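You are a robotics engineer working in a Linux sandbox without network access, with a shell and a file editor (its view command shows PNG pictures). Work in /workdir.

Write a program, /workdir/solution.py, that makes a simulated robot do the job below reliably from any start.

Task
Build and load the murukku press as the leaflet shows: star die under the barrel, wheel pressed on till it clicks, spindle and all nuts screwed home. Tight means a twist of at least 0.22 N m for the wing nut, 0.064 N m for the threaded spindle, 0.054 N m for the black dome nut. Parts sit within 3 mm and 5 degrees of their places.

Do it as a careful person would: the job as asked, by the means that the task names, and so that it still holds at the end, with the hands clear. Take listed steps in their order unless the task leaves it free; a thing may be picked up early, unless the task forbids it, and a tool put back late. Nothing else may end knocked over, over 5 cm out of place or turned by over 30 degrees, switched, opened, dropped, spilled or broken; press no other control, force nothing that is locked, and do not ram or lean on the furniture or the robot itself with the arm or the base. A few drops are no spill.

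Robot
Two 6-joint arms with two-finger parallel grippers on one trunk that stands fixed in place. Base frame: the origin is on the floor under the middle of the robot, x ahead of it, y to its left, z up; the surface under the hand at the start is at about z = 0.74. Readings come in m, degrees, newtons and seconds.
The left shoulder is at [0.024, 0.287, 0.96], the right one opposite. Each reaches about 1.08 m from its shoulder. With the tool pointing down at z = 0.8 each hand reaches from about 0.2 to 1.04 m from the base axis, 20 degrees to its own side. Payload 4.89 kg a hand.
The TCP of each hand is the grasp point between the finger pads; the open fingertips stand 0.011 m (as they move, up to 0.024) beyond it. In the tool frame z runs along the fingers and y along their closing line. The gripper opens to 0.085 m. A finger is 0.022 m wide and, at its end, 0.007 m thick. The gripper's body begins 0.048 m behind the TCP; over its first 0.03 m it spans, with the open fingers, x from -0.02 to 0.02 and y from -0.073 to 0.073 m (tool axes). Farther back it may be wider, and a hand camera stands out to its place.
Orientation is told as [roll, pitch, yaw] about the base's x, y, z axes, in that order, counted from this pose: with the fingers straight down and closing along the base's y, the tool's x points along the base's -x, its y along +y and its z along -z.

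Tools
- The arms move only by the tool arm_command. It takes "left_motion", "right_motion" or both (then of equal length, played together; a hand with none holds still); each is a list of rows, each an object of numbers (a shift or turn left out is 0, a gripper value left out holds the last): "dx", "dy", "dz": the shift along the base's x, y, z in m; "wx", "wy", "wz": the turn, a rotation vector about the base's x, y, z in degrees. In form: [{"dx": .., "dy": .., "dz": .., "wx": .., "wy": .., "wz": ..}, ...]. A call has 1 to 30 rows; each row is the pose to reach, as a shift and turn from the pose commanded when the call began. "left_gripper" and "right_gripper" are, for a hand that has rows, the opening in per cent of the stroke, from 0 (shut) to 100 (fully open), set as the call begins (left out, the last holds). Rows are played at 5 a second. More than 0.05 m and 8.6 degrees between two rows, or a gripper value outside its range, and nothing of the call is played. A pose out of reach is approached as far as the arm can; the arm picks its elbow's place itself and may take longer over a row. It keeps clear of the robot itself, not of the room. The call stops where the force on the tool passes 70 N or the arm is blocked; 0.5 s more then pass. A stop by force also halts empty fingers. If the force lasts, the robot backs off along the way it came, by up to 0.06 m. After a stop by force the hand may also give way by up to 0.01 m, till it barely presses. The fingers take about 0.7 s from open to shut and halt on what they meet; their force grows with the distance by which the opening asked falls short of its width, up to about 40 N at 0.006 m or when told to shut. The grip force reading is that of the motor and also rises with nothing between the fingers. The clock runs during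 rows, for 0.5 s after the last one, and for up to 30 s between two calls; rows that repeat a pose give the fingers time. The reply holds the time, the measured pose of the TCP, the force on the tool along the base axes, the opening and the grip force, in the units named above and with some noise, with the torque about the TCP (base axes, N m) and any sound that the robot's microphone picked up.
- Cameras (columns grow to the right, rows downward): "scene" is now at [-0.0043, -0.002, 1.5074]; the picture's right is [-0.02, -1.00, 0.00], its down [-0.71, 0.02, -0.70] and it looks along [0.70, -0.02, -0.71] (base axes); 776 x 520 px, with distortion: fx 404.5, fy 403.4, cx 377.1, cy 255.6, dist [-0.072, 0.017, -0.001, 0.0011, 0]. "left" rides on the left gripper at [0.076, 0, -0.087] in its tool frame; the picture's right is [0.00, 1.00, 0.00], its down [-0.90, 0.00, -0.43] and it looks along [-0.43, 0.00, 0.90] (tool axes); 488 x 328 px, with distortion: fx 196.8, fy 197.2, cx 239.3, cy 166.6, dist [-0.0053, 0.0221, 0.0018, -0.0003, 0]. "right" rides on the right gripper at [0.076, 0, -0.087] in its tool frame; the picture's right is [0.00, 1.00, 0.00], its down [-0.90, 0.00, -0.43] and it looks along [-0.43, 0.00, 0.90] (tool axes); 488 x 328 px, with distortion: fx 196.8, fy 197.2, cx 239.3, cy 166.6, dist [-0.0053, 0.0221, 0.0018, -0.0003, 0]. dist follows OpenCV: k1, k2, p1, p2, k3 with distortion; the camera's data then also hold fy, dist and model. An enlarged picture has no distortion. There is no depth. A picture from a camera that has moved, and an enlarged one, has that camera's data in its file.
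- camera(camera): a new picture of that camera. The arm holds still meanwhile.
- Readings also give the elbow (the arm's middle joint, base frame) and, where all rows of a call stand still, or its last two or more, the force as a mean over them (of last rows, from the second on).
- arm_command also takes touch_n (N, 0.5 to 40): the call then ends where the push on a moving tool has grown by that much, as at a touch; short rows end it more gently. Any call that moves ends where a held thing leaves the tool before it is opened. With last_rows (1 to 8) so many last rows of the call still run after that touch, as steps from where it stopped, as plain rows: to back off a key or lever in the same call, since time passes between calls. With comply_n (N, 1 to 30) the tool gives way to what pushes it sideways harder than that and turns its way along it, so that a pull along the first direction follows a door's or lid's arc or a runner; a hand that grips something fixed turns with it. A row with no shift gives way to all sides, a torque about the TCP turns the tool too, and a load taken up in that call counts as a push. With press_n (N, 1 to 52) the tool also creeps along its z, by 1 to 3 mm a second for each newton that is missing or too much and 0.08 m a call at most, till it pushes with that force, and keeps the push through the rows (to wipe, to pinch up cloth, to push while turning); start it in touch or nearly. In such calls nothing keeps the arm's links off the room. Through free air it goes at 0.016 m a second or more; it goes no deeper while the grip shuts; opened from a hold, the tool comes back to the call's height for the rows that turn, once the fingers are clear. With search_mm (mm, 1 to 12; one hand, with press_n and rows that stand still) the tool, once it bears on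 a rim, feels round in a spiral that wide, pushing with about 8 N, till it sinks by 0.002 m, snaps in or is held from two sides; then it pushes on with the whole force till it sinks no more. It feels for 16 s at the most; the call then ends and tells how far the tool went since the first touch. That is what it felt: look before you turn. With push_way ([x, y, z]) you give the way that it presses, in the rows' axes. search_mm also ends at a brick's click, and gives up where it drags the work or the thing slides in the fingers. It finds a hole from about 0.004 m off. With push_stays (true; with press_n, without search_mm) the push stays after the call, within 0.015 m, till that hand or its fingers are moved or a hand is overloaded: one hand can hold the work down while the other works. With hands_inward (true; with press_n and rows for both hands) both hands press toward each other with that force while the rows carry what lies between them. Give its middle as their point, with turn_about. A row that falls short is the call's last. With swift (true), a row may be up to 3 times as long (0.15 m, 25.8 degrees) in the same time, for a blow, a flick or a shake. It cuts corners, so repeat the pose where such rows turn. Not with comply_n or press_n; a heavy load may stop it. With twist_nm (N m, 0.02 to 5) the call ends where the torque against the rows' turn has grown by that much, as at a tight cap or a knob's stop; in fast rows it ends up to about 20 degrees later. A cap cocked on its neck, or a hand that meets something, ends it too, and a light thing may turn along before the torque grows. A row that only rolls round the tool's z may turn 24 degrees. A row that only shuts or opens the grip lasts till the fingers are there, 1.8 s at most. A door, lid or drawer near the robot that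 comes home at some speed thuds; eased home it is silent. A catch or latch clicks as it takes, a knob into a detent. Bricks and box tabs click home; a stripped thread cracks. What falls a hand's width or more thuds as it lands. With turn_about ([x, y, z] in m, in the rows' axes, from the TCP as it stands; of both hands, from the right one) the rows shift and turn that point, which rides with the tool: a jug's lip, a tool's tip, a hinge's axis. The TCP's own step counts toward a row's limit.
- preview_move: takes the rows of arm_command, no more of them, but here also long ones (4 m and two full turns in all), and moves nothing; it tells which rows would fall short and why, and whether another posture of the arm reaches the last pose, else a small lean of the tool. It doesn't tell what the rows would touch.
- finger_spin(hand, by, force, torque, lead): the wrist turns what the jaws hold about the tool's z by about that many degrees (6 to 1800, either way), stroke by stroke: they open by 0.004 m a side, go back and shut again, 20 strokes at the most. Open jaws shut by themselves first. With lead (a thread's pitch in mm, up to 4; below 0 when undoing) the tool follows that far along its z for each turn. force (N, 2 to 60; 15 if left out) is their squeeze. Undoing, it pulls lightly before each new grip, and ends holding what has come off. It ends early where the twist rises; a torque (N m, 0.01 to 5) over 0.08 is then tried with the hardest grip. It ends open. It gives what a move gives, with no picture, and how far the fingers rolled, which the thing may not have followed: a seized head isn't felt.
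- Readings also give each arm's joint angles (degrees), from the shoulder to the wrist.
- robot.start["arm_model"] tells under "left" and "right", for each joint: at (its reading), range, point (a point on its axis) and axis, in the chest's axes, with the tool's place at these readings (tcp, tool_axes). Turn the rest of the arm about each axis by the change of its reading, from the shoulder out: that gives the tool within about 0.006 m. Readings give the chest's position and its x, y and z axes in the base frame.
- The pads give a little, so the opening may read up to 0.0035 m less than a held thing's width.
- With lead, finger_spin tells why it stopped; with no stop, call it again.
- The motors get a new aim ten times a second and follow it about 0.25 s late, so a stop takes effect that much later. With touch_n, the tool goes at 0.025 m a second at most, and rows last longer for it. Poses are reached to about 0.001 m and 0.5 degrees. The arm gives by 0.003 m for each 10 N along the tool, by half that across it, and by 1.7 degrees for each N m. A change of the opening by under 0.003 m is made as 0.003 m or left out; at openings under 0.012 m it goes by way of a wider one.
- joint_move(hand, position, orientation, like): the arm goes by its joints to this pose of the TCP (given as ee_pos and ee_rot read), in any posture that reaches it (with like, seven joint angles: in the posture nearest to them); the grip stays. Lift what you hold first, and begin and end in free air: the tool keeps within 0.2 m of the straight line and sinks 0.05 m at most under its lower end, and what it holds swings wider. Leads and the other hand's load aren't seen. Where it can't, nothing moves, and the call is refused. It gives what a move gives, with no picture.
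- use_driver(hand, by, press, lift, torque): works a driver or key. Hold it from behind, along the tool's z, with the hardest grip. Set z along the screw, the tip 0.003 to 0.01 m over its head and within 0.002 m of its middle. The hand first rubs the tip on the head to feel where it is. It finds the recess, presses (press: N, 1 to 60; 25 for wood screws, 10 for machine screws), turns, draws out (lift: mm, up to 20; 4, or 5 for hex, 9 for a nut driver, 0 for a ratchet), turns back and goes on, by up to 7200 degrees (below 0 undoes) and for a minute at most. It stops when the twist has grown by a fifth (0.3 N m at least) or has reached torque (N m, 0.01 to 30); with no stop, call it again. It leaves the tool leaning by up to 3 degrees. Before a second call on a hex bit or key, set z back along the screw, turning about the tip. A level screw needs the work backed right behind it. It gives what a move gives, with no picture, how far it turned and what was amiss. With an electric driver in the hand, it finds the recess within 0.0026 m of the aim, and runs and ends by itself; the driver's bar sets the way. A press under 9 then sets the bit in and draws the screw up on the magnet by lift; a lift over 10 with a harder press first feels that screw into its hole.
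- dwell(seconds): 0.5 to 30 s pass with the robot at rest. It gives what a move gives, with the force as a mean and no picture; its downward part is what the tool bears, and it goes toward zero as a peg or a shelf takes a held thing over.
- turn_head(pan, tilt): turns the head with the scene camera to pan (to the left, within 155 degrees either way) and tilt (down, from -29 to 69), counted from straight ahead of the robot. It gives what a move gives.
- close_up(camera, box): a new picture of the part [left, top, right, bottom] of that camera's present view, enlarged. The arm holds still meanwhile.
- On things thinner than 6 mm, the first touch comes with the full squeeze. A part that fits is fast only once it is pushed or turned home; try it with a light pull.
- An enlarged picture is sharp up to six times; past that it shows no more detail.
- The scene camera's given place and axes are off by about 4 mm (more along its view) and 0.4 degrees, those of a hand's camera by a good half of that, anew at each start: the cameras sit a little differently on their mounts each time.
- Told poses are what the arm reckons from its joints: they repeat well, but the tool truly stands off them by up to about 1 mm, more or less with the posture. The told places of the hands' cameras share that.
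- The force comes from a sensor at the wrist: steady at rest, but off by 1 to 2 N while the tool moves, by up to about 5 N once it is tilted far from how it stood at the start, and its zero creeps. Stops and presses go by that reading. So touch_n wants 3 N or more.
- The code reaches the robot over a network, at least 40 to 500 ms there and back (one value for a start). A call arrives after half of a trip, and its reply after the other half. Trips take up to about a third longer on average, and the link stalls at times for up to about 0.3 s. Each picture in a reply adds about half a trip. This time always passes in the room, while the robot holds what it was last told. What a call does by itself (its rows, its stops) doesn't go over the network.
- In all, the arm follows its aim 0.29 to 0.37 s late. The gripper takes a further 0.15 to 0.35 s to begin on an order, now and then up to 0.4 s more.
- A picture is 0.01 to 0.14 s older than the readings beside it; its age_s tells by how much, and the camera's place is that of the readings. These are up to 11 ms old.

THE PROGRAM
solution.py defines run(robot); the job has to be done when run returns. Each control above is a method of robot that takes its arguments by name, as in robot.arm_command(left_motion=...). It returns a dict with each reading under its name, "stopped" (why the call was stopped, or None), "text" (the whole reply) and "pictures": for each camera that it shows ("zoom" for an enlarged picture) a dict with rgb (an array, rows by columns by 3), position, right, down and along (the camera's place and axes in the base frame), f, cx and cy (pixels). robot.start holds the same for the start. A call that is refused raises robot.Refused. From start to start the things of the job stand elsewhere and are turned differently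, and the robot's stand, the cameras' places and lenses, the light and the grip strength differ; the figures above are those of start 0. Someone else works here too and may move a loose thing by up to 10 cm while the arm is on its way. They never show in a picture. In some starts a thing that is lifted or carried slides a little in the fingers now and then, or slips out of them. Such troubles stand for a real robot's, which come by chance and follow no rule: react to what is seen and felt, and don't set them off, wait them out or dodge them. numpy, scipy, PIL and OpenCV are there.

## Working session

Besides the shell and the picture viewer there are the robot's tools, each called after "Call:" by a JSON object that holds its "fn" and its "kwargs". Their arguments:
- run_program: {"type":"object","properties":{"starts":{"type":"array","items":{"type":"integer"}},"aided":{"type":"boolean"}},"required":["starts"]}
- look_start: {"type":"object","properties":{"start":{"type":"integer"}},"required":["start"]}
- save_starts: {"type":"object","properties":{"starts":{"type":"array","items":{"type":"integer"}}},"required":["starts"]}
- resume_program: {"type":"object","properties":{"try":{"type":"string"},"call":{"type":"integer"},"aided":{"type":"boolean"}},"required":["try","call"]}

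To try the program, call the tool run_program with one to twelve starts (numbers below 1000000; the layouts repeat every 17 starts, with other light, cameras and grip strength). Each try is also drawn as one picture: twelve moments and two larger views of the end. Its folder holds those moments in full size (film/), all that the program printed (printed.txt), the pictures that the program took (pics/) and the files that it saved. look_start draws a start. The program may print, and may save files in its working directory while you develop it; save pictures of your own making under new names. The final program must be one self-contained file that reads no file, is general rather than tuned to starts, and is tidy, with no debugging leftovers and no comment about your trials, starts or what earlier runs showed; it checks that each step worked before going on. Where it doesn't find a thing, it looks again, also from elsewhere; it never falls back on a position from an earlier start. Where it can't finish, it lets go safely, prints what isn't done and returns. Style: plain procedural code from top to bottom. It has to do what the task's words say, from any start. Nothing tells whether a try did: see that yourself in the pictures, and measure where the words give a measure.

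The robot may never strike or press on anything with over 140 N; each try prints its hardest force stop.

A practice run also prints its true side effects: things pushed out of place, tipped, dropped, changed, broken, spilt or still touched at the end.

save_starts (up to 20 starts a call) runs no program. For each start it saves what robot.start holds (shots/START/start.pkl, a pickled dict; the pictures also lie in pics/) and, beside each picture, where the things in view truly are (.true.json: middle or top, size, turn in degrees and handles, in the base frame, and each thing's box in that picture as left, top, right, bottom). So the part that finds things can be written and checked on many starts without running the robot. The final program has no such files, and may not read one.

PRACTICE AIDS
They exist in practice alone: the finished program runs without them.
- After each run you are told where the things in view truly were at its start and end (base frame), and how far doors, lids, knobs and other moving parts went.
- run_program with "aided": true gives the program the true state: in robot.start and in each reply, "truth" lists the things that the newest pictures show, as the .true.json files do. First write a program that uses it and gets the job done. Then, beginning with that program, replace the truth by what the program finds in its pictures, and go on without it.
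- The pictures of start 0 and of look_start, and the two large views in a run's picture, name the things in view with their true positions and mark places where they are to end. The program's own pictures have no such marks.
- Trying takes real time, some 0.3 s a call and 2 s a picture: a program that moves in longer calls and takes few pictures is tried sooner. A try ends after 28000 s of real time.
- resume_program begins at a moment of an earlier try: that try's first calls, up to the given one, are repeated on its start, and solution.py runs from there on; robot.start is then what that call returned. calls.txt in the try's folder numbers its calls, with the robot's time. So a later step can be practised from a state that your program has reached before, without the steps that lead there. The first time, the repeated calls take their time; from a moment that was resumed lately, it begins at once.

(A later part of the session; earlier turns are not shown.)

```bash
cd /workdir; cat src/d_fit* src/e_find*
```

```text
# ---------------------------------------------------------------- fitting shapes to pictures

def make_view(picture, lens=np.eye(4), blocks=()):
    """A picture with its camera frame; blocks are (shape, pose) pairs that stand in the way."""
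    eye = np.eye(4)
    axes = np.array([picture[k] for k in ("right", "down", "along")]).T
    eye[:3, :3], eye[:3, 3] = Rotation.from_matrix(axes).as_matrix(), picture["position"]
    rgb = np.asarray(picture["rgb"])
    return {"rgb": rgb, "tone": np.log(cv2.GaussianBlur(rgb.astype(np.float32), (0, 0), 0.8) + 20),
            "eye": eye @ lens, "f": picture["f"], "centre": np.array([picture["cx"], picture["cy"]]),
            "blocks": list(blocks)}


def project(view, points):
    local = apply(inverse(view["eye"]), points)
    return view["centre"] + view["f"] * local[..., :2] / np.maximum(local[..., 2:], 1e-3)


def rays(view, pixels):
    flat = (np.asarray(pixels, float) - view["centre"]) / view["f"]
    return unit(np.concatenate([flat, np.ones_like(flat[..., :1])], -1)) @ view["eye"][:3, :3].T


def at_height(view, pixels, z):
    way = rays(view, pixels)
    return view["eye"][:3, 3] + way * (z - view["eye"][2, 3]) / way[..., 2:]


def sample(image, pixels):
    pixels = pixels.astype(np.float32)
    return cv2.remap(image, pixels[..., 0], pixels[..., 1], cv2.INTER_LINEAR, borderMode=cv2.BORDER_REPLICATE)


def pixel_size(view, point):
    return np.linalg.norm(point - view["eye"][:3, 3]) / view["f"]


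def outline_in(view, shape, pose, spacing):
    """The shape's visible edge points (in its own frame), their pixels and the pixels' normals."""
    eye = view["eye"][:3, 3]
    points, ways = edge_points(shape, apply(inverse(pose), eye), spacing * pixel_size(view, pose[:3, 3]))
    world = apply(pose, points)
    pixels = project(view, world)
    along = unit(project(view, apply(pose, points + 1e-4 * ways)) - pixels)
    keep = np.all((pixels > 3) & (pixels < np.array(view["rgb"].shape[1::-1]) - 4), 1)
    if "smooth" in shape[0] and keep.any():
        rim = ConvexHull(pixels, qhull_options="QJ").equations
        keep &= np.max(pixels @ rim[:, :2].T + rim[:, 2], 1) > -0.5
    keep &= in_sight(view["blocks"], world, eye)
    return points[keep], pixels[keep], along[keep, ::-1] * (1, -1)


def nearest_edges(view, pixels, normals, reach):
    """For each pixel, the distance along its normal to the likeliest edge, and how clear that is."""
    steps = np.arange(-np.ceil(reach) - 2, np.ceil(reach) + 2.1, 0.5)
    line = pixels[:, None] + steps[:, None] * normals[:, None]
    side = normals[:, None, ::-1] * (1, -1)
    tone = sum(sample(view["tone"], line + k * side) for k in (-2, 0, 2)) / 3
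    slope = np.linalg.norm(tone[:, 2:] - tone[:, :-2], axis=2)
    before, here, after = slope[:, :-2], slope[:, 1:-1], slope[:, 2:]
    where = steps[2:-2] + 0.25 * (before - after) / np.minimum(before - 2 * here + after, -1e-6)
    clear = here ** 2 / (here ** 2 + 0.06 ** 2) * (here >= before) * (here > after)
    best = np.argmax(clear * np.exp(-np.minimum(0.5 * (where / (0.6 * reach)) ** 2, 30)), 1)
    rows = np.arange(len(pixels))
    return np.clip(where[rows, best], -2 * reach, 2 * reach), clear[rows, best]


def nudge(x):
    """A small shift (mm) and turn (degrees) as a frame."""
    return shift(*MM * x[:3]) @ turn(x[3:6])


def refine(scenes, spread, reaches=(8, 6, 4, 3, 2, 2), spacing=6):
    """Fits the parameters x, expected within spread of zero, so that the (view, shape, pose) triples
    of scenes(x) lie on the pictures' edges. Gives x and the share of the edges found in each view."""
    spread = np.asarray(spread, float)
    x = np.zeros(len(spread))
    for reach in reaches:
        A, b, shares = np.diag(1 / spread ** 2), -x / spread ** 2, []
        varied = [scenes(x + 0.01 * e) for e in np.eye(len(x))]
        for i, (view, shape, pose) in enumerate(scenes(x)):
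            points, pixels, normals = outline_in(view, shape, pose, spacing)
            if len(points) < 8:
                shares.append(0.0)
                continue
            miss, clear = nearest_edges(view, pixels, normals, reach)
            J = np.array([np.sum((project(v[i][0], apply(v[i][2], points)) - pixels) * normals, 1) / 0.01
                          for v in varied]).T
            weight = clear / (1 + (miss / (0.5 * reach)) ** 2) ** 2 * spacing / (6 * reach ** 2)
            A += J.T @ (J * weight[:, None])
            b += J.T @ (weight * miss)
            shares.append(float(np.mean(clear * np.exp(-0.5 * (miss / 1.5) ** 2))))
        x = x + np.linalg.solve(A, b)
    return x, np.array(shares)


def fit_pose(views, shape, guess, spread, frame=None, reaches=(8, 6, 4, 3, 2, 2)):
    """The shape's pose near the guess; spread is the doubt along and about the axes of the frame
    (given on the shape), else of the room. The shape may swell a little, so that its size in a
    picture doesn't count for too much."""
    points = edge_points(shape, Z, 5 * MM)[0]
    middle, size = points.mean(0), np.ptp(points, axis=0).max()
    at = shift(*apply(guess, middle)) if frame is None else guess @ frame
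    rest = inverse(at) @ guess

    def scenes(x):
        swell = shift(*middle) @ np.diag([1 + x[6] * MM / size] * 3 + [1]) @ shift(*-middle)
        return [(view, shape, at @ nudge(x) @ rest @ swell) for view in views]

    return at @ nudge(refine(scenes, [*spread, 0.25], reaches)[0]) @ rest


def edge_field(view, scale):
    """The picture's edges, shrunk by scale, as two channels: cosine and sine of twice their angle."""
    tone = cv2.resize(view["tone"], None, fx=1 / scale, fy=1 / scale, interpolation=cv2.INTER_AREA)
    gx, gy = (cv2.Sobel(tone, cv2.CV_32F, *order, scale=0.25) for order in ((1, 0), (0, 1)))
    xx, yy, xy = np.sum(gx * gx, 2), np.sum(gy * gy, 2), np.sum(gx * gy, 2)
    return cv2.GaussianBlur(np.dstack([xx - yy, 2 * xy]) / (xx + yy + 0.15 ** 2)[..., None], (0, 0), 0.7)


def best_shifts(views, shape, guesses, offsets, grain):
    """For each guess, the offset at which its edges agree best with the pictures: (score, pose), best first."""
    scores = np.zeros((len(guesses), len(offsets)))
    for view in views:
        scale = max(grain / pixel_size(view, guesses[0][:3, 3]), 1.0)
        span = int(1.3 * np.linalg.norm(offsets, axis=1).max() / grain) + 1
        field = np.pad(edge_field(view, scale), ((span + 1,) * 2, (span + 1,) * 2, (0, 0)))
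        windows = np.lib.stride_tricks.sliding_window_view(field, (2 * span + 1,) * 2, (0, 1))
        for score, guess in zip(scores, guesses):
            points, pixels, n = outline_in(view, shape, guess, 2.5 * scale)
            if len(points):
                middle = apply(guess, points.mean(0))
                moves = np.round((project(view, middle + offsets) - project(view, middle)) / scale).astype(int)
                across, down = span + np.clip(moves, -span, span).T
                u, v = ((pixels + 0.5) / scale + 1).astype(int).T
                wanted = np.c_[n[:, 0] ** 2 - n[:, 1] ** 2, 2 * n[:, 0] * n[:, 1]].astype(np.float32)
                score += np.einsum("ij,ijkl->kl", wanted, windows[v, u])[down, across] - 0.15 * len(n)
    found = [(score.max(), shift(*offsets[score.argmax()]) @ guess) for score, guess in zip(scores, guesses)]
    return sorted(found, key=lambda pair: -pair[0])


def grid(x, y, z, step):
    """Offsets (given in mm) that fill a box round zero."""
    sides = [step * np.arange(-round(half / step), round(half / step) + 1) for half in (x, y, z)]
    return MM * np.array(list(itertools.product(*sides)))


def agreement(views, shape, pose):
    """The length of edge (mm) that the pictures confirm, less a part of what they don't, and its share."""
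    found = total = 0.0
    for view in views:
        points, pixels, normals = outline_in(view, shape, pose, 4)
        if len(points):
            miss, clear = nearest_edges(view, pixels, normals, 2)
            length = 4 * pixel_size(view, pose[:3, 3]) / MM
            found += length * np.sum(clear * np.exp(-0.5 * (miss / 1.2) ** 2))
            total += length * len(points)
    return found - 0.4 * total, found / max(total, 1e-9)


def locate(views, shape, guesses, offsets, grain=MM, tries=5, spread=(3, 3, 3, 8, 8, 8), frame=None):
    """The pose, out of the guesses shifted by the offsets and refined, that fits best: (pose, score, share)."""
    coarse = min(max(2.5 * grain / pixel_size(views[0], guesses[0][:3, 3]), 3), 12)
    reaches = np.geomspace(coarse, 2, 7)
    starts = []
    for _, guess in best_shifts(views, shape, guesses, offsets, grain):
        if len(starts) < 2 or all(np.linalg.norm(turn_between(guess, other)) > 14 for other in starts):
            starts.append(guess)
        if len(starts) == tries:
            break
    poses = [fit_pose(views, shape, guess, spread, frame, reaches) for guess in starts]
    return max(((pose, *agreement(views, shape, pose)) for pose in poses), key=lambda result: result[1])


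# ---------------------------------------------------------------- finding the parts in pictures

# Colours as log(red / green), log(blue / green) and log(brightness), each relative to the mat's.
COLOURS = {"mat": [(0, 0, 0), (0, 0, -0.35), (0, 0, 0.5)], "wood": [(0.14, -0.57, 0.25), (0.14, -0.55, -0.3)],
           "green": [(-0.66, -0.57, 0.2), (-0.6, -0.55, -0.5)], "red": [(0.8, -0.36, -0.4), (1.1, -0.3, -1.2)],
           "steel": [(-0.15, -0.28, 0.3), (-0.15, -0.28, 1.0)], "black": [(-0.13, -0.22, -0.8), (-0.1, -0.2, -1.5)],
           "brass": [(0.1, -1.1, 0.5), (0.3, -1.05, -0.6), (-0.1, -0.9, 1.1)], "dough": [(0.02, -0.68, 0.85)]}
MAT_HUE = np.array([0.17, 0.25])
LIFT = 35 * MM


def colour_mask(view, colour):
    if "colours" not in view:
        tone = np.log(cv2.GaussianBlur(view["rgb"].astype(np.float32), (0, 0), 1) + 4)
        hues = np.dstack([tone[..., 0] - tone[..., 1], tone[..., 2] - tone[..., 1], tone[..., 1]])
        mat = np.linalg.norm(hues[..., :2] - MAT_HUE, axis=2) < 0.15
        hues -= np.median(hues[mat], 0) if mat.mean() > 0.05 else np.r_[MAT_HUE, np.median(hues[..., 2]) - 0.25]
        far = [np.min([np.sum(((hues - np.float32(tint)) * np.float32((1.4, 1, 0.3))) ** 2, 2) for tint in tints], 0)
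               for tints in COLOURS.values()]
        view["colours"] = np.argmin(far, 0)
    return view["colours"] == list(COLOURS).index(colour)


def in_picture(view, point, border=0.0):
    pixel = project(view, point)
    return bool(np.all(pixel > border) and np.all(pixel < np.array(view["rgb"].shape[1::-1]) - 1 - border))


def covered(view, blocks):
    """The pixels that these (shape, pose) pairs take up."""
    mask = np.zeros(view["rgb"].shape[:2], np.uint8)
    for shape, pose in blocks:
        for solid in shape:
            if "loops" in solid:
                local = apply(inverse(view["eye"]) @ pose, np.concatenate(solid["loops"]))
                if local[:, 2].min() > 0.01:
                    corners = view["centre"] + view["f"] * local[:, :2] / local[:, 2:]
                    cv2.fillConvexPoly(mask, cv2.convexHull(np.round(corners).astype(np.int32)), 1)
    return mask


def disc(view, point, size):
    across = int(size / pixel_size(view, point)) | 1
    return cv2.getStructuringElement(cv2.MORPH_ELLIPSE, (across, across))


def colour_share(views, part, pose, colour=None):
    """How much of the part's outline, as far as it is in sight, is filled with its own or this colour."""
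    points, right, seen = apply(pose, part.sparse), 0, 1
    for view in views:
        inside, shown = covered(view, [(part.shape, pose)]), np.zeros(view["rgb"].shape[:2], np.uint8)
        for pixel in project(view, points[in_sight(view["blocks"], points, view["eye"][:3, 3])]):
            cv2.circle(shown, pixel.astype(int).tolist(), int(3 * MM / pixel_size(view, points[0])) + 1, 1, -1)
        right += np.sum(inside & shown & colour_mask(view, colour or part.colour))
        seen += np.sum(inside & shown)
    return right / seen


def prepared(views, part, point):
    """Shiny ridges are smoothed over, so that only the outline of a ridged part is left."""
    if not part.ridged:
        return views
    return [view | {"tone": cv2.GaussianBlur(cv2.morphologyEx(view["tone"], cv2.MORPH_CLOSE, disc(view, point, 5 * MM)),
                                             (0, 0), 1)} for view in views]


def on_board(cell, points, border=0.0):
    flat = apply(inverse(cell.base), points)[..., :2]
    return np.all((flat > BOARD_LOW + border) & (flat < BOARD_HIGH - border), -1)


def ground(cell, points, margin=0.0):
    return cell.base[2, 3] - BOARD_THICKNESS * ~on_board(cell, points, -margin)


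def resting(cell, part, point, rotation):
    """The part, so turned, with its middle over the point and its lowest spot on the ground."""
    pose = shift(*point) @ rotation @ shift(*-part.middle)
    points = apply(pose, part.sparse)
    return shift(z=np.max(ground(cell, points) - points[:, 2])) @ pose


def resting_poses(cell, part, point, step):
    """The ways in which the part may lie at this point: flat, or leaning over the board's edge."""
    outs = [out for out in np.array([X, -X, Y, -Y]) @ cell.base[:3, :3].T
            if on_board(cell, point - part.radius * out) and not on_board(cell, point + 12 * MM * out)]
    poses = []
    for tilt in part.rests:
        for yaw in range(0, 360 if tilt % 180 else part.spin or 1, step):
            rotation = turn(Z, yaw) @ turn(X, tilt)
            poses.append(resting(cell, part, point, rotation))
            for out in outs:
                beyond = next(spot for spot in point + MM * np.outer(range(0, 20, 2), out)
                              if not on_board(cell, spot - 3 * MM * out))
                leaning = [resting(cell, part, beyond, turn(np.cross(Z, out), lean) @ rotation) for lean in range(6, 30, 2)]
                poses.append(min(leaning, key=lambda pose: apply(pose, part.middle)[2]))
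    return poses


def tumbled_poses(cell, part, point):
    """The part at this point, turned every way and raised clear of the ground."""
    step = np.clip(np.degrees(3.5 * MM / part.radius), 8, 20)
    poses = [resting(cell, part, point, turn(Z, yaw) @ turn(X, tilt) @ turn(Z, roll - np.sign(90 - tilt) * yaw))
             for tilt in np.arange(step / 2, 180, step) for roll in np.arange(0, part.spin or 1, 30)
             for yaw in np.arange(0, 360, step / np.sin(np.radians(tilt)))]
    return [shift(z=max(point[2] - apply(pose, part.middle)[2], 0)) @ pose for pose in poses]


def settled(cell, part, pose):
    """The pose with the small errors in its height and slope taken out; None unless it lies on level ground."""
    facing = -part.faces[:, :3] @ pose[2, :3]
    foot = part.faces[np.argmax(facing / -(part.faces @ np.r_[part.middle, 1])), :3]
    down, middle = pose[:3, :3] @ foot, apply(pose, part.middle)
    level = resting(cell, part, middle, aligned(moved_to(pose, (0, 0, 0)), down, -Z))
    points = apply(level, part.sparse)
    feet = points[points[:, 2] < points[:, 2].min() + 0.5 * MM]
    near = angle(down, -Z) < 5 and np.linalg.norm(apply(level, part.middle) - middle) < 3 * MM
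    return level if near and np.all(feet[:, 2] - ground(cell, feet) < MM) else None


def flipped(part, pose):
    return pose @ turned_about(np.eye(4), part.middle, X, 180)


def blobs(cell, view, colour):
    """Patches of this colour that nothing known explains: (point, area in square mm)."""
    centre = at_height(view, np.array(view["rgb"].shape[1::-1]) / 2, cell.base[2, 3])
    known = view["blocks"] + scenery(cell) + [(LEAFLET_ROOM, cell.leaflet @ shift(-10 * MM))]
    mask = colour_mask(view, colour) > cv2.dilate(covered(view, known), disc(view, centre, 9 * MM))
    mask = cv2.morphologyEx(mask.astype(np.uint8), cv2.MORPH_CLOSE, disc(view, centre, 4 * MM))
    flat = apply(inverse(cell.base), at_height(view, np.c_[columns, rows], cell.base[2, 3] + 5 * MM))[:, :2]
    mask[rows, columns] = np.all((flat > AREA_LOW) & (flat < AREA_HIGH), 1)
    mask = cv2.morphologyEx(mask, cv2.MORPH_OPEN, disc(view, centre, 3 * MM))
    _, _, stats, middles = cv2.connectedComponentsWithStats(mask)
    points = at_height(view, middles[1:], cell.base[2, 3] + 10 * MM)
    return [(point, area * (pixel_size(view, point) / MM) ** 2) for point, area in zip(points, stats[1:, 4])]


def scenery(cell, without=None):
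    """All that is known to stand on the table, as (shape, pose) pairs."""
    return [(BASE, cell.base), (HOLDERS, cell.base), (LEAFLET, cell.leaflet)] + [
        (KINDS[thing.name].shape, thing.pose) for thing in cell.things if thing is not without]


def candidates(cell, views, name):
    """Fits of the part at all the unexplained patches of its colour: (quality, pose), best first."""
    part = KINDS[name]
    size = np.prod(np.sort(np.ptp(part.cloud, axis=0))[1:]) / MM ** 2
    patches = sorted((patch for view in views for patch in blobs(cell, view, part.colour)), key=lambda p: -p[1])
    tried, found = [], []
    for point, area in patches:
        seeing = [view for view in views if in_picture(view, point, 5)]
        if area < 0.08 * size or not seeing or any(np.linalg.norm(point - other) < 12 * MM for other in tried):
            continue
        tried.append(point)
        doubt = np.clip(max(0.8 * part.radius / MM, 0.6 * np.sqrt(area)), 14, 36)
        pose, _, share = locate(prepared(seeing, part, point), part.shape, resting_poses(cell, part, point, 15),
                                grid(doubt, doubt, 3, 1.5), 1.3 * MM, 3, (3, 3, 1.5, 6, 6, 6))
        found.append((share * min(colour_share(seeing, part, pose) / part.fill, 1), pose))
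    return sorted(found, key=lambda pair: -pair[0])


def loose(name, pose):
    return SimpleNamespace(name=name, pose=pose, fitted=False, placed=False, lift=LIFT)


def middle_of(thing):
    return apply(thing.pose, KINDS[thing.name].middle)


def missing(cell, name):
    return KINDS[name].count - sum(thing.name == name for thing in cell.things)


def forget(cell, thing):
    cell.things = [other for other in cell.things if other is not thing]


def add_thing(cell, thing):
    """Notes a part if one of its kind is missing, no other is in its place and it wasn't sought there in vain."""
    taken = [middle_of(other) for other in cell.things] + [point for name, point in cell.mistaken if name == thing.name]
    if missing(cell, thing.name) and all(np.linalg.norm(point - middle_of(thing)) > 14 * MM for point in taken):
        cell.things.append(thing)


def spot_parts(cell, views):
    """Finds the loose parts in the pictures: on their holders, then anywhere. For those that don't show
    clearly, what was known before counts for more than a faint likeness."""
    before, faint = [thing for thing in cell.things if not thing.fitted], []
    cell.things = [thing for thing in cell.things if thing.fitted]
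    for name, part in KINDS.items():
        for home in (cell.base @ shift(*MM * np.array(home)) for home in part.homes):
            seeing = [view for view in views if in_picture(view, apply(home, part.middle), 10)]
            if seeing and missing(cell, name):
                pose, _, share = locate(seeing, part.shape, [home], grid(3, 3, 0, 1), spread=(2, 2, 1, 1, 1, 2))
                if share > 0.45:
                    add_thing(cell, loose(name, pose))
    for name in sorted(KINDS, key=lambda name: -KINDS[name].radius * (0.8 if name == "barrel" else 1)):
        for quality, pose in candidates(cell, views, name) if missing(cell, name) else ():
            if quality > 0.42:
                add_thing(cell, loose(name, pose))
            elif quality > 0.15:
                faint.append((quality, loose(name, pose)))
    for thing in before + [thing for _, thing in sorted(faint, key=lambda pair: -pair[0])]:
        add_thing(cell, thing)
```

```bash
cd /workdir; cat src/f_move* src/g_look*
```

```text
# ---------------------------------------------------------------- moving

class Trouble(Exception):
    """Something didn't go as it should."""


class DeadEnd(Trouble):
    """Trouble that another try won't mend."""


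PARKED = {"left": shift(0.42, 0.55, 1.12) @ DOWN, "right": shift(0.42, -0.55, 1.12) @ DOWN}
ROW_KEYS = ("dx", "dy", "dz", "wx", "wy", "wz")
AMPLE, ARM_GIVE = 20 * MM, 0.3 * MM


def tool_of(cell, hand):
    T = shift(*cell.now[hand + "_ee_pos"])
    T[:3, :3] = Rotation.from_euler("xyz", cell.now[hand + "_ee_rot"], degrees=True).as_matrix()
    return T @ DOWN


def width_of(cell, hand):
    return cell.now[hand + "_width"]


def play(cell, hand, poses, width=None, **options):
    """One call of the arm through these poses; gives the reason for a stop, if there was one."""
    start = cell.aim[hand]
    rows = (np.r_[pose[:3, 3] - start[:3, 3], turn_between(start, pose)] for pose in poses)
    options[hand + "_motion"] = [dict(zip(ROW_KEYS, map(float, row))) for row in rows]
    if width is not None:
        options[hand + "_gripper"] = float(np.interp(width / MM, (0, 20.8, 43.2, 85.3), (0, 25, 50, 100)))
    try:
        cell.now = cell.robot.arm_command(**options)
    except cell.robot.Refused as refusal:
        cell.aim[hand] = tool_of(cell, hand)
        raise Trouble(f"a move was refused ({refusal})")
    cell.heard += str(cell.now.get("heard") or "")
    if cell.held and "left the tool" in cell.now["text"]:
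        cell.held.lost = True
    tool = tool_of(cell, hand)
    short = "out of reach" in cell.now["text"] and np.linalg.norm(tool[:3, 3] - poses[-1][:3, 3]) > 2 * MM
    if cell.now["stopped"] or short or "search_mm" in options:
        cell.aim[hand] = tool
    elif "press_n" in options:
        cell.aim[hand] = moved_to(poses[-1], (*poses[-1][:2, 3], tool[2, 3] - ARM_GIVE * options["press_n"]))
    else:
        cell.aim[hand] = poses[-1]
    return cell.now["stopped"]


def follow(cell, hand, poses, width=None, **options):
    for first in range(0, len(poses), 30):
        stop = play(cell, hand, poses[first:first + 30], None if first else width, **options)
        if stop:
            return stop
    return None


def part_way(A, B, share):
    return shift(*share * (B[:3, 3] - A[:3, 3])) @ turned_about(A, A[:3, 3], share * turn_between(A, B))


def straight(A, B, step, degrees=6):
    """Poses along the straight way from A to B."""
    count = int(max(np.linalg.norm(B[:3, 3] - A[:3, 3]) / step, np.linalg.norm(turn_between(A, B)) / degrees)) + 1
    return [part_way(A, B, share) for share in np.arange(1, count + 1) / count]


def slide(cell, hand, *goals, step=12 * MM, **options):
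    """Moves straight to each of the goals in turn."""
    corners = [cell.aim[hand], *goals]
    return follow(cell, hand, [pose for A, B in zip(corners, goals) for pose in straight(A, B, step) + [B]], **options)


def set_width(cell, hand, width):
    play(cell, hand, [cell.aim[hand]], width)


def obstacles(cell, without=()):
    clouds = [apply(thing.pose, KINDS[thing.name].cloud) for thing in cell.things if not any(
        thing is other for other in without)]
    return cKDTree(np.concatenate([cell.fixed] + clouds), balanced_tree=False, compact_nodes=False)


def clearance(cell, tree, hand, tool, width, load=np.zeros((0, 3))):
    """The room to spare round the arm, its gripper and the points of its load; below 0 it won't do."""
    q = joints_for(hand, tool)
    if q is None:
        return -1.0
    frames = arm_frames(hand, q)
    elbow, wrist, centre = (T[:3, 3] for T in frames[1:4])
    side = frames[0][:3, 1] * (1 if hand == "right" else -1)
    knee = wrist + WRIST_SIDE * side
    links = [(elbow, wrist), (wrist - 0.02 * side, knee), (knee + 0.2 * (knee - centre), centre),
             (centre - 0.02 * tool[:3, 2], centre + 0.07 * tool[:3, 2])]
    groups = [(apply(tool, np.concatenate([apply(frame, FINGER_POINTS) for frame in finger_frames(width)])), 1.6 * MM),
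              (apply(tool, BODY_POINTS), 9 * MM), (apply(tool, load), 1.6 * MM),
              (np.concatenate([between(a, b, 0.03) for a, b in links]), 60 * MM)]
    room = min(np.min(points[:, 2] - ground(cell, points, margin), initial=1) - margin for points, margin in groups)
    for points, margin in groups:
        if room > 0 and len(points):
            room = min(room, tree.query(points, distance_upper_bound=margin + min(room, AMPLE))[0].min() - margin)
    return min(room, AMPLE)


def leg(hand, A, B):
    """Poses close together from A to B, turning as the joints would, and straight if the arm's reach allows."""
    start, end = joints_for(hand, A, 8), joints_for(hand, B, 8)
    count = int(max(np.linalg.norm(B[:3, 3] - A[:3, 3]) / (10 * MM), np.abs(end - start).sum() / 3.4)) + 1
    shares = np.arange(1, count + 1) / count
    swung = [arm_frames(hand, start + share * (end - start))[-1] for share in shares]
    direct = [moved_to(T, A[:3, 3] + share * (B[:3, 3] - A[:3, 3])) for T, share in zip(swung, shares)]
    return direct if all(joints_for(hand, T) is not None for T in direct[::3]) else swung


def raised(hand, tool, height, front=None):
    """The tool at this height, drawn back to the front line if one is given, and as far as its reach needs."""
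    home = unit((sided(hand, shift(*SHOULDER))[:3, 3] - tool[:3, 3]) * (1, 1, 0))
    x, y, _ = tool[:3, 3]
    poses = (moved_to(tool, (min(x, front or x), y, height) + back * home) for back in np.arange(0, 0.2, 0.02))
    return next((pose for pose in poses if joints_for(hand, pose) is not None), tool)


def rows_along(start, legs):
    """Thins the poses of the legs out to rows, with a pause at each corner."""
    rows = [start]
    for poses in legs:
        for pose, after in zip(poses, poses[1:]):
            if (np.linalg.norm(after[:3, 3] - rows[-1][:3, 3]) > 40 * MM
                    or np.linalg.norm(turn_between(rows[-1], after)) > 7):
                rows.append(pose)
        rows += [poses[-1]] * 2
    return rows[1:]


def travel(cell, hand, goal, width=None):
    """Takes the hand, with what it holds, to the goal by the shortest way that keeps clear of everything."""
    other = HANDS[hand == "left"]
    if goal is not PARKED[hand] and np.linalg.norm(tool_of(cell, other)[:3, 3] - PARKED[other][:3, 3]) > 0.02:
        travel(cell, other, PARKED[other])
    start, held = tool_of(cell, hand), cell.held if cell.held and cell.held.hand == hand else None
    if joints_for(hand, start, 8) is None or joints_for(hand, goal, 8) is None:
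        raise Trouble("a pose is out of reach")
    tree = obstacles(cell, [held.thing] if held else [])
    load = apply(inverse(held.grasp), KINDS[held.thing.name].sparse) if held else np.zeros((0, 3))
    opening = max(width_of(cell, hand), width or 0)
    ends = min(clearance(cell, tree, hand, pose, opening, load) for pose in (start, goal))
    routes = [[start, goal]]
    for rise in (0, 0.03, 0.07, 0.12, 0.18):
        height, front = max(start[2, 3], goal[2, 3]) + rise, cell.base[0, 3] - 0.16
        up, over = (raised(hand, pose, height) for pose in (start, goal))
        before = [raised(hand, pose, height, front) for pose in (start, goal)]
        routes += [[start, up, over, goal], [start, up, *before, over, goal]]
    best = (np.inf, None)
    for route in routes:
        corners = [B for A, B in zip([None] + route, route) if A is None or not np.allclose(A, B, atol=1e-5)]
        cost = sum(np.linalg.norm(B[:3, 3] - A[:3, 3]) + 0.02 for A, B in zip(corners, corners[1:]))
        legs = [leg(hand, A, B) for A, B in zip(corners, corners[1:])] if cost < best[0] else []
        for pose in itertools.chain(*legs):
            room = clearance(cell, tree, hand, pose, opening, load)
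            cost += np.inf if room < min(ends - MM, 0) else 0.1 * (1 - max(room, 0) / AMPLE) ** 2
            if cost >= best[0]:
                break
        best = min(best, (cost, legs), key=lambda pair: pair[0])
    if best[1] is None:
        raise Trouble("there is no clear way for the arm")
    stop = follow(cell, hand, rows_along(start, best[1]), width) if best[1] else None
    if stop:
        raise Trouble(f"the arm was stopped on its way ({stop})")
    cell.aim[hand] = part_way(cell.aim[hand], tool_of(cell, hand), 0.5)


# ---------------------------------------------------------------- looking

HAND_PICTURE = {"f": 197.0, "centre": np.array([239.3, 166.6]), "rgb": np.zeros((328, 488, 0))}


def box_round(view, points):
    """The part of the view, in its proportions, that shows these points."""
    size = np.array(view["rgb"].shape[1::-1]) - 1
    pixels = np.clip(project(view, points), 0, size)
    half = size / 2 * np.clip(np.max(np.ptp(pixels, axis=0) / size), 1 / 6, 1)
    middle = np.clip((pixels.min(0) + pixels.max(0)) / 2, half, size - half)
    return [int(round(value)) for value in (*(middle - half), *(middle + half))]


def gripper_blocks(tool, width):
    return [(FINGER, tool @ frame) for frame in finger_frames(width)]


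def photo(cell, hand, points, without=None):
    """An enlarged picture of the points from the hand's camera."""
    tool = tool_of(cell, hand)
    frame = box_round(HAND_PICTURE | {"eye": tool @ CAMERA @ cell.lens[hand]}, points)
    picture = cell.robot.close_up(camera=hand, box=frame)["pictures"]["zoom"]
    return make_view(picture, cell.lens[hand], gripper_blocks(tool, width_of(cell, hand))) | {"hand": hand}


def around(point, size):
    return point + size * unit(grid(1, 1, 1, 1))


def calibrate(cell, hand):
    """Finds roughly how the camera sits on its mount, from where it sees the open finger pads."""
    if width_of(cell, hand) < STROKE - MM:
        set_width(cell, hand, STROKE)
    tool = tool_of(cell, hand)
    views = [photo(cell, hand, around(apply(tool, MM * np.array([5, side * 46, -8])), 27 * MM)) | {"blocks": []}
             for side in SIDES]
    guesses = [tool @ shift(z=z * MM) for z in range(-6, 7, 2)]
    seen, _, share = locate(views, PAD_EDGES, guesses, grid(7, 6, 1, 0.5), 0.4 * MM, 5, (2, 2, 3, 0.2, 0.2, 0.2),
                            CAMERA)
    if share < 0.6:
        raise Trouble(f"the {hand} camera doesn't show its fingers")
    cell.lens[hand] = inverse(views[0]["eye"]) @ tool @ inverse(seen) @ views[0]["eye"]
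    return [(view | {"eye": view["eye"] @ cell.lens[hand]}, PAD_EDGES, tool) for view in views]


def adjust(cell, pads, views):
    """Fits the base's pose and both cameras' mounts together to the pictures of the pads and of the base."""
    def corrected(view, x):
        return view | {"eye": view["eye"] @ nudge(x[6:12] if view["hand"] == "left" else x[12:])}

    def scenes(x):
        return [(corrected(view, x), *rest) for view, *rest in pads + [(view, BASE, cell.base @ nudge(x)) for view in views]]

    x, _ = refine(scenes, (4, 4, 4, 0.1, 0.1, 0.5) + (2, 2, 2, 0.4, 0.4, 0.4) * 2, (8, 6, 4, 3, 3, 2, 2, 2))
    cell.base = cell.base @ nudge(x)
    cell.lens = {"left": cell.lens["left"] @ nudge(x[6:12]), "right": cell.lens["right"] @ nudge(x[12:])}
    note_fixtures(cell)
    return [corrected(view, x) for view in views]


def scene_view(cell, points=None):
    picture = cell.robot.camera(camera="scene")["pictures"]["scene"]
    if points is not None:
        picture = cell.robot.close_up(camera="scene", box=box_round(make_view(picture), points))["pictures"]["zoom"]
    return make_view(picture)


def find_base(cell, mat_height):
    """The green base and the leaflet's stand, as the head sees them."""
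    view = scene_view(cell, [(x, y, mat_height) for x in (0.5, 1.1) for y in (-0.55, 0.55)])
    _, _, stats, middles = cv2.connectedComponentsWithStats(colour_mask(view, "green").astype(np.uint8))
    for patch in np.argsort(-stats[1:, 4])[:4] + 1:
        point = at_height(view, middles[patch], mat_height + 20 * MM) - 20 * MM * Z
        guesses = [shift(*point) @ turn(Z, yaw) for yaw in range(-45, 46, 5)]
        base, _, share = locate([view], BASE, guesses, grid(30, 30, 0, 2), 2 * MM, 3, (5, 5, 1, 0.1, 0.1, 4))
        if share > 0.5:
            cell.base = base
            view = scene_view(cell, apply(base, [(0.1, -0.5, 0), (0.1, 0.6, 0), (0.45, 0.6, 0.3)]))
            guesses = [base @ shift(0.2, y, -0.009) @ turn(Z, yaw) @ turn(Y, 32)
                       for y in (-0.25, 0, 0.25) for yaw in range(-30, 31, 5)]
            cell.leaflet = locate([view], LEAFLET, guesses, grid(100, 140, 0, 5), 5 * MM, 6, (10, 10, 0.1, 0.1, 3, 5))[0]
            return True
    return False


def note_fixtures(cell):
    cell.fixed = np.r_[apply(cell.base, surface(BASE + HOLDERS, 2 * MM)), apply(cell.leaflet, surface(LEAFLET_ROOM, 7 * MM))]


def take_bearings(cell):
    for pan in (None, 0, 25, -25):
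        if pan is not None:
            cell.now = cell.robot.turn_head(pan=pan, tilt=45)
        if find_base(cell, TABLE_HEIGHT + BOARD_THICKNESS):
            return note_fixtures(cell)
    raise Trouble("the base of the press isn't to be seen")


def survey(cell, back=0.135, height=0.33, stations=(0.42, 0.14)):
    """Both hands fly over the board; gives their pictures."""
    views = []
    for hand, side in zip(HANDS, SIDES):
        for y in side * np.array(stations):
            spot = apply(cell.base, (-back, y, height))
            poses = (moved_to(turn(Y, -lean) @ DOWN, spot) for lean in range(4, 50, 4))
            travel(cell, hand, next(pose for pose in poses if joints_for(hand, pose) is not None), STROKE)
            for ends in ((-0.28, -0.04), (-0.1, 0.2)):
                views.append(photo(cell, hand, apply(cell.base, [(x, y + dy, 0) for x in ends for dy in (-0.2, 0.2)])))
    return views


def viewpoints(cell, hand, points, without, yaw):
    """Two poses from which the hand's camera sees the points well, and from different sides."""
    middle, tree, blocks = points.mean(0), obstacles(cell), scenery(cell, without)
    choices = []
    for slant, side in [(8, 180)] + list(itertools.product((22, 38), (180, 140, 220, 100, 260, 50, 310))):
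        way = (turn(Z, side) @ turn(Y, slant))[:3, 2]
        shown = np.mean(in_sight(blocks, points, middle + 0.3 * way))
        for distance, lean in itertools.product((0.23, 0.28, 0.34, 0.42), (-10, 0, 10, 20, 30)):
            tool = turn(Y, -lean) @ turn(Z, yaw) @ DOWN
            tool = moved_to(tool, middle + distance * way - (tool @ CAMERA)[:3, 3])
            u, v = project(HAND_PICTURE | {"eye": tool @ CAMERA}, middle)
            if 80 < u < 400 and 55 < v < 190 and clearance(cell, tree, hand, tool, STROKE) > 12 * MM:
                choices.append((shown - 1.5 * distance - 0.001 * abs(side - 180), way, tool))
                break
    pairs = [(a[0] + b[0] + 0.02 * min(angle(a[1], b[1]), 32), a[2], b[2]) for a, b in itertools.combinations(choices, 2)]
    if not pairs:
        raise Trouble("there is no place to look from")
    here = tool_of(cell, hand)[:3, 3]
    return sorted(max(pairs, key=lambda pair: pair[0])[1:], key=lambda tool: np.linalg.norm(tool[:3, 3] - here))


def nearer_hand(cell, point):
    """The hand on the point's side; near the middle, the one that is at work."""
    busy = [hand for hand in HANDS if np.linalg.norm(tool_of(cell, hand)[:3, 3] - PARKED[hand][:3, 3]) > 0.02]
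    return busy[0] if busy and abs(point[1]) < 0.08 else HANDS[int(point[1] < 0)]


def two_views(cell, points, size, without=None, hand=None, yaw=0):
    middle = points.mean(0)
    hand, views = hand or nearer_hand(cell, middle), []
    for tool in viewpoints(cell, hand, points, without, yaw):
        travel(cell, hand, tool, STROKE)
        view = photo(cell, hand, around(middle, size))
        views.append(view | {"blocks": view["blocks"] + scenery(cell, without)})
    return views


def views_of(cell, thing):
    part = KINDS[thing.name]
    points = apply(thing.pose, part.sparse[::len(part.sparse) // 40])
    return prepared(two_views(cell, points, 1.15 * part.radius + 14 * MM, thing), part, middle_of(thing))


def read_slots(views, die):
    """Notes whether a steel die has slots rather than holes, and lays its y axis along them."""
    span = MM * np.arange(-16, 16.1, 0.25)
    floor = apply(die.pose, np.dstack([*np.meshgrid(span, span), np.full((len(span),) * 2, 3 * MM)]))
    view = max(views, key=lambda view: unit(view["eye"][:3, 3] - die.pose[:3, 3]) @ die.pose[:3, 2])
    gy, gx = np.gradient(sample(view["tone"], project(view, floor)).mean(2))
    inside = np.hypot(*np.meshgrid(span, span)) < 16 * MM
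    grain = np.sum((gx + 1j * gy)[inside] ** 2) / np.sum((gx ** 2 + gy ** 2)[inside])
    die.slotted = abs(grain) > 0.5
    die.pose = die.pose @ turn(Z, np.degrees(np.angle(grain)) / 2)


def read_tab(views, pan):
    """The pan is nearly square: its black tab tells which way round it lies."""
    shape = KINDS[pan.name].shape
    poses = [locate(views, shape, [pan.pose @ turn(Z, yaw)], grid(3, 3, 2, 1), MM, 1, (2, 2, 1, 1, 1, 2))[0]
             for yaw in (0, 90, 180, 270)]
    pan.pose = max(poses, key=lambda pose: agreement(views, shape[1:2], pose)[0])


def read_chamfers(views, barrel, expected):
    """The barrel's foot is chamfered outside and its mouth inside; expected counts for a little."""
    part = KINDS[barrel.name]
    fits = [locate(views, part.shape, [pose], grid(2, 2, 2, 0.5), 0.5 * MM, 1, (2, 2, 2, 1, 1, 1))
            for pose in (barrel.pose, flipped(part, barrel.pose))]
    barrel.pose = max(fits, key=lambda fit: fit[1] + 20 * fit[0][:3, 2] @ expected)[0]


def inspect(cell, thing, fallen=False):
    """Measures a loose part from close by; False if it isn't where it was thought to be."""
    part, views, middle = KINDS[thing.name], views_of(cell, thing), middle_of(thing)
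    guesses, expected = resting_poses(cell, part, middle, 6) + [thing.pose], thing.pose[:3, 2] * thing.placed
    pose, _, share = locate(views, part.shape, guesses, grid(10, 10, 2, 1), MM, 8, (3, 3, 0.7, 2, 2, 5))
    if fallen or share < part.clear + 0.1 and colour_share(views, part, pose) > 0.25 * part.fill:
        other = locate(views, part.shape, tumbled_poses(cell, part, middle), grid(14, 14, 10, 1), MM, 8)
        pose, _, share = other if other[2] > max(share + 0.04, part.clear + 0.08) else (pose, None, share)
    twins = [middle_of(other) for other in cell.things if other.name == thing.name and other is not thing]
    if (share < part.clear or colour_share(views, part, pose) < 0.3 * part.fill
            or any(np.linalg.norm(twin - apply(pose, part.middle)) < 5 * MM for twin in twins)):
        return False
    thing.pose = flipped(part, pose) if part.either_way and pose[:3, 2] @ (Z - 0.3 * X) < 0 else pose
    if thing.name == "catch pan":
        read_tab(views, thing)
    if thing.name == "barrel":
        read_chamfers(views, thing, expected)
    level = settled(cell, part, thing.pose)
    thing.level = level is not None
    if thing.level:
        pose = locate(views, part.shape, [level], grid(4, 4, 1, 0.5), 0.6 * MM, 1, (2, 2, 0.5, 0.01, 0.01, 2))[0]
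        thing.pose = moved_to(pose, (*pose[:2, 3], (level[2, 3] + pose[2, 3]) / 2))
    if thing.name == "steel die":
        read_slots(views, thing)
    return True


def search_board(cell, name, **flight):
    spot_parts(cell, survey(cell, **flight))


def search_press(cell, name):
    """Looks for a part that has fallen on the press: it is where its colour shows from all sides."""
    part = KINDS[name]
    points, votes = apply(cell.base @ shift(z=0.09), grid(76, 172, 88, 4)), 0
    alike = [(KINDS[thing.name].shape, thing.pose) for thing in cell.things if KINDS[thing.name].colour == part.colour]
    alike += [(STUDS, cell.base)] * (part.colour == "steel")
    for hand in HANDS:
        for view in two_views(cell, apply(cell.base, MM * circle(60, DECK_TOP + 5, 12)), 0.15, hand=hand):
            known = cv2.dilate(covered(view, alike + view["blocks"][:2]), disc(view, points.mean(0), 5 * MM))
            mask = cv2.GaussianBlur(np.float32(colour_mask(view, part.colour) > known), (0, 0),
                                    0.4 * part.radius / pixel_size(view, points.mean(0)))
            votes += np.sqrt(sample(np.pad(mask, 1), project(view, points.reshape(45, -1, 3)) + 1)).ravel()
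    for _ in range(3):
        point = points[np.argmax(votes)]
        votes[np.linalg.norm(points - point, axis=1) < part.radius + 10 * MM] = 0
        thing = loose(name, shift(*point - part.middle))
        L('press', rel(shift(*point)))
        if inspect(cell, thing, fallen=True):
            return cell.things.insert(0, thing)


def find(cell, name):
    """A loose part of this kind, freshly measured. One that isn't in its place is searched for."""
    searches = [(search_board, {}), (search_press, {}),
                (search_board, {"back": 0.04, "height": 0.31, "stations": (0.5, 0.27, 0.04)}),
                (search_board, {"back": 0.24, "height": 0.3, "stations": (0.33, 0.05)})]
    cell.mistaken = []
    while True:
        while missing(cell, name) and searches:
            search, flight = searches.pop(0)
            search(cell, name, **flight)
        thing = next((thing for thing in cell.things if thing.name == name and not thing.fitted), None)
        if thing is None:
            raise DeadEnd(f"the {name} isn't to be found")
        if inspect(cell, thing):
            return thing
        forget(cell, thing)
        cell.mistaken.append((name, middle_of(thing)))


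def get_ready(cell):
    """Measures the cameras, the base and all the parts that can be seen."""
    pads = []
    for hand in HANDS:
        pads += calibrate(cell, hand)
        follow(cell, hand, rows_along(tool_of(cell, hand), [leg(hand, tool_of(cell, hand), PARKED[hand])]))
    take_bearings(cell)
    wide, close = survey(cell), []
    cell.base = locate(wide, BASE, [cell.base], grid(12, 12, 9, 1.5), 1.3 * MM, 1, (4, 4, 4, 0.1, 0.1, 1))[0]
    note_fixtures(cell)
    for hand, yaw in (("right", 0), ("right", -110), ("left", 0), ("left", 110)):
        views = two_views(cell, apply(cell.base, MM * circle(40, DECK_TOP + 5, 12)), 0.1, hand=hand, yaw=yaw)
        close += [view | {"blocks": view["blocks"][:2]} for view in views]
    cell.base = locate(close, BASE, [cell.base], grid(3, 3, 4, 1), MM, 1, (3, 3, 3, 0.1, 0.1, 0.5))[0]
    spot_parts(cell, adjust(cell, pads, wide + close)[:len(wide)])
```

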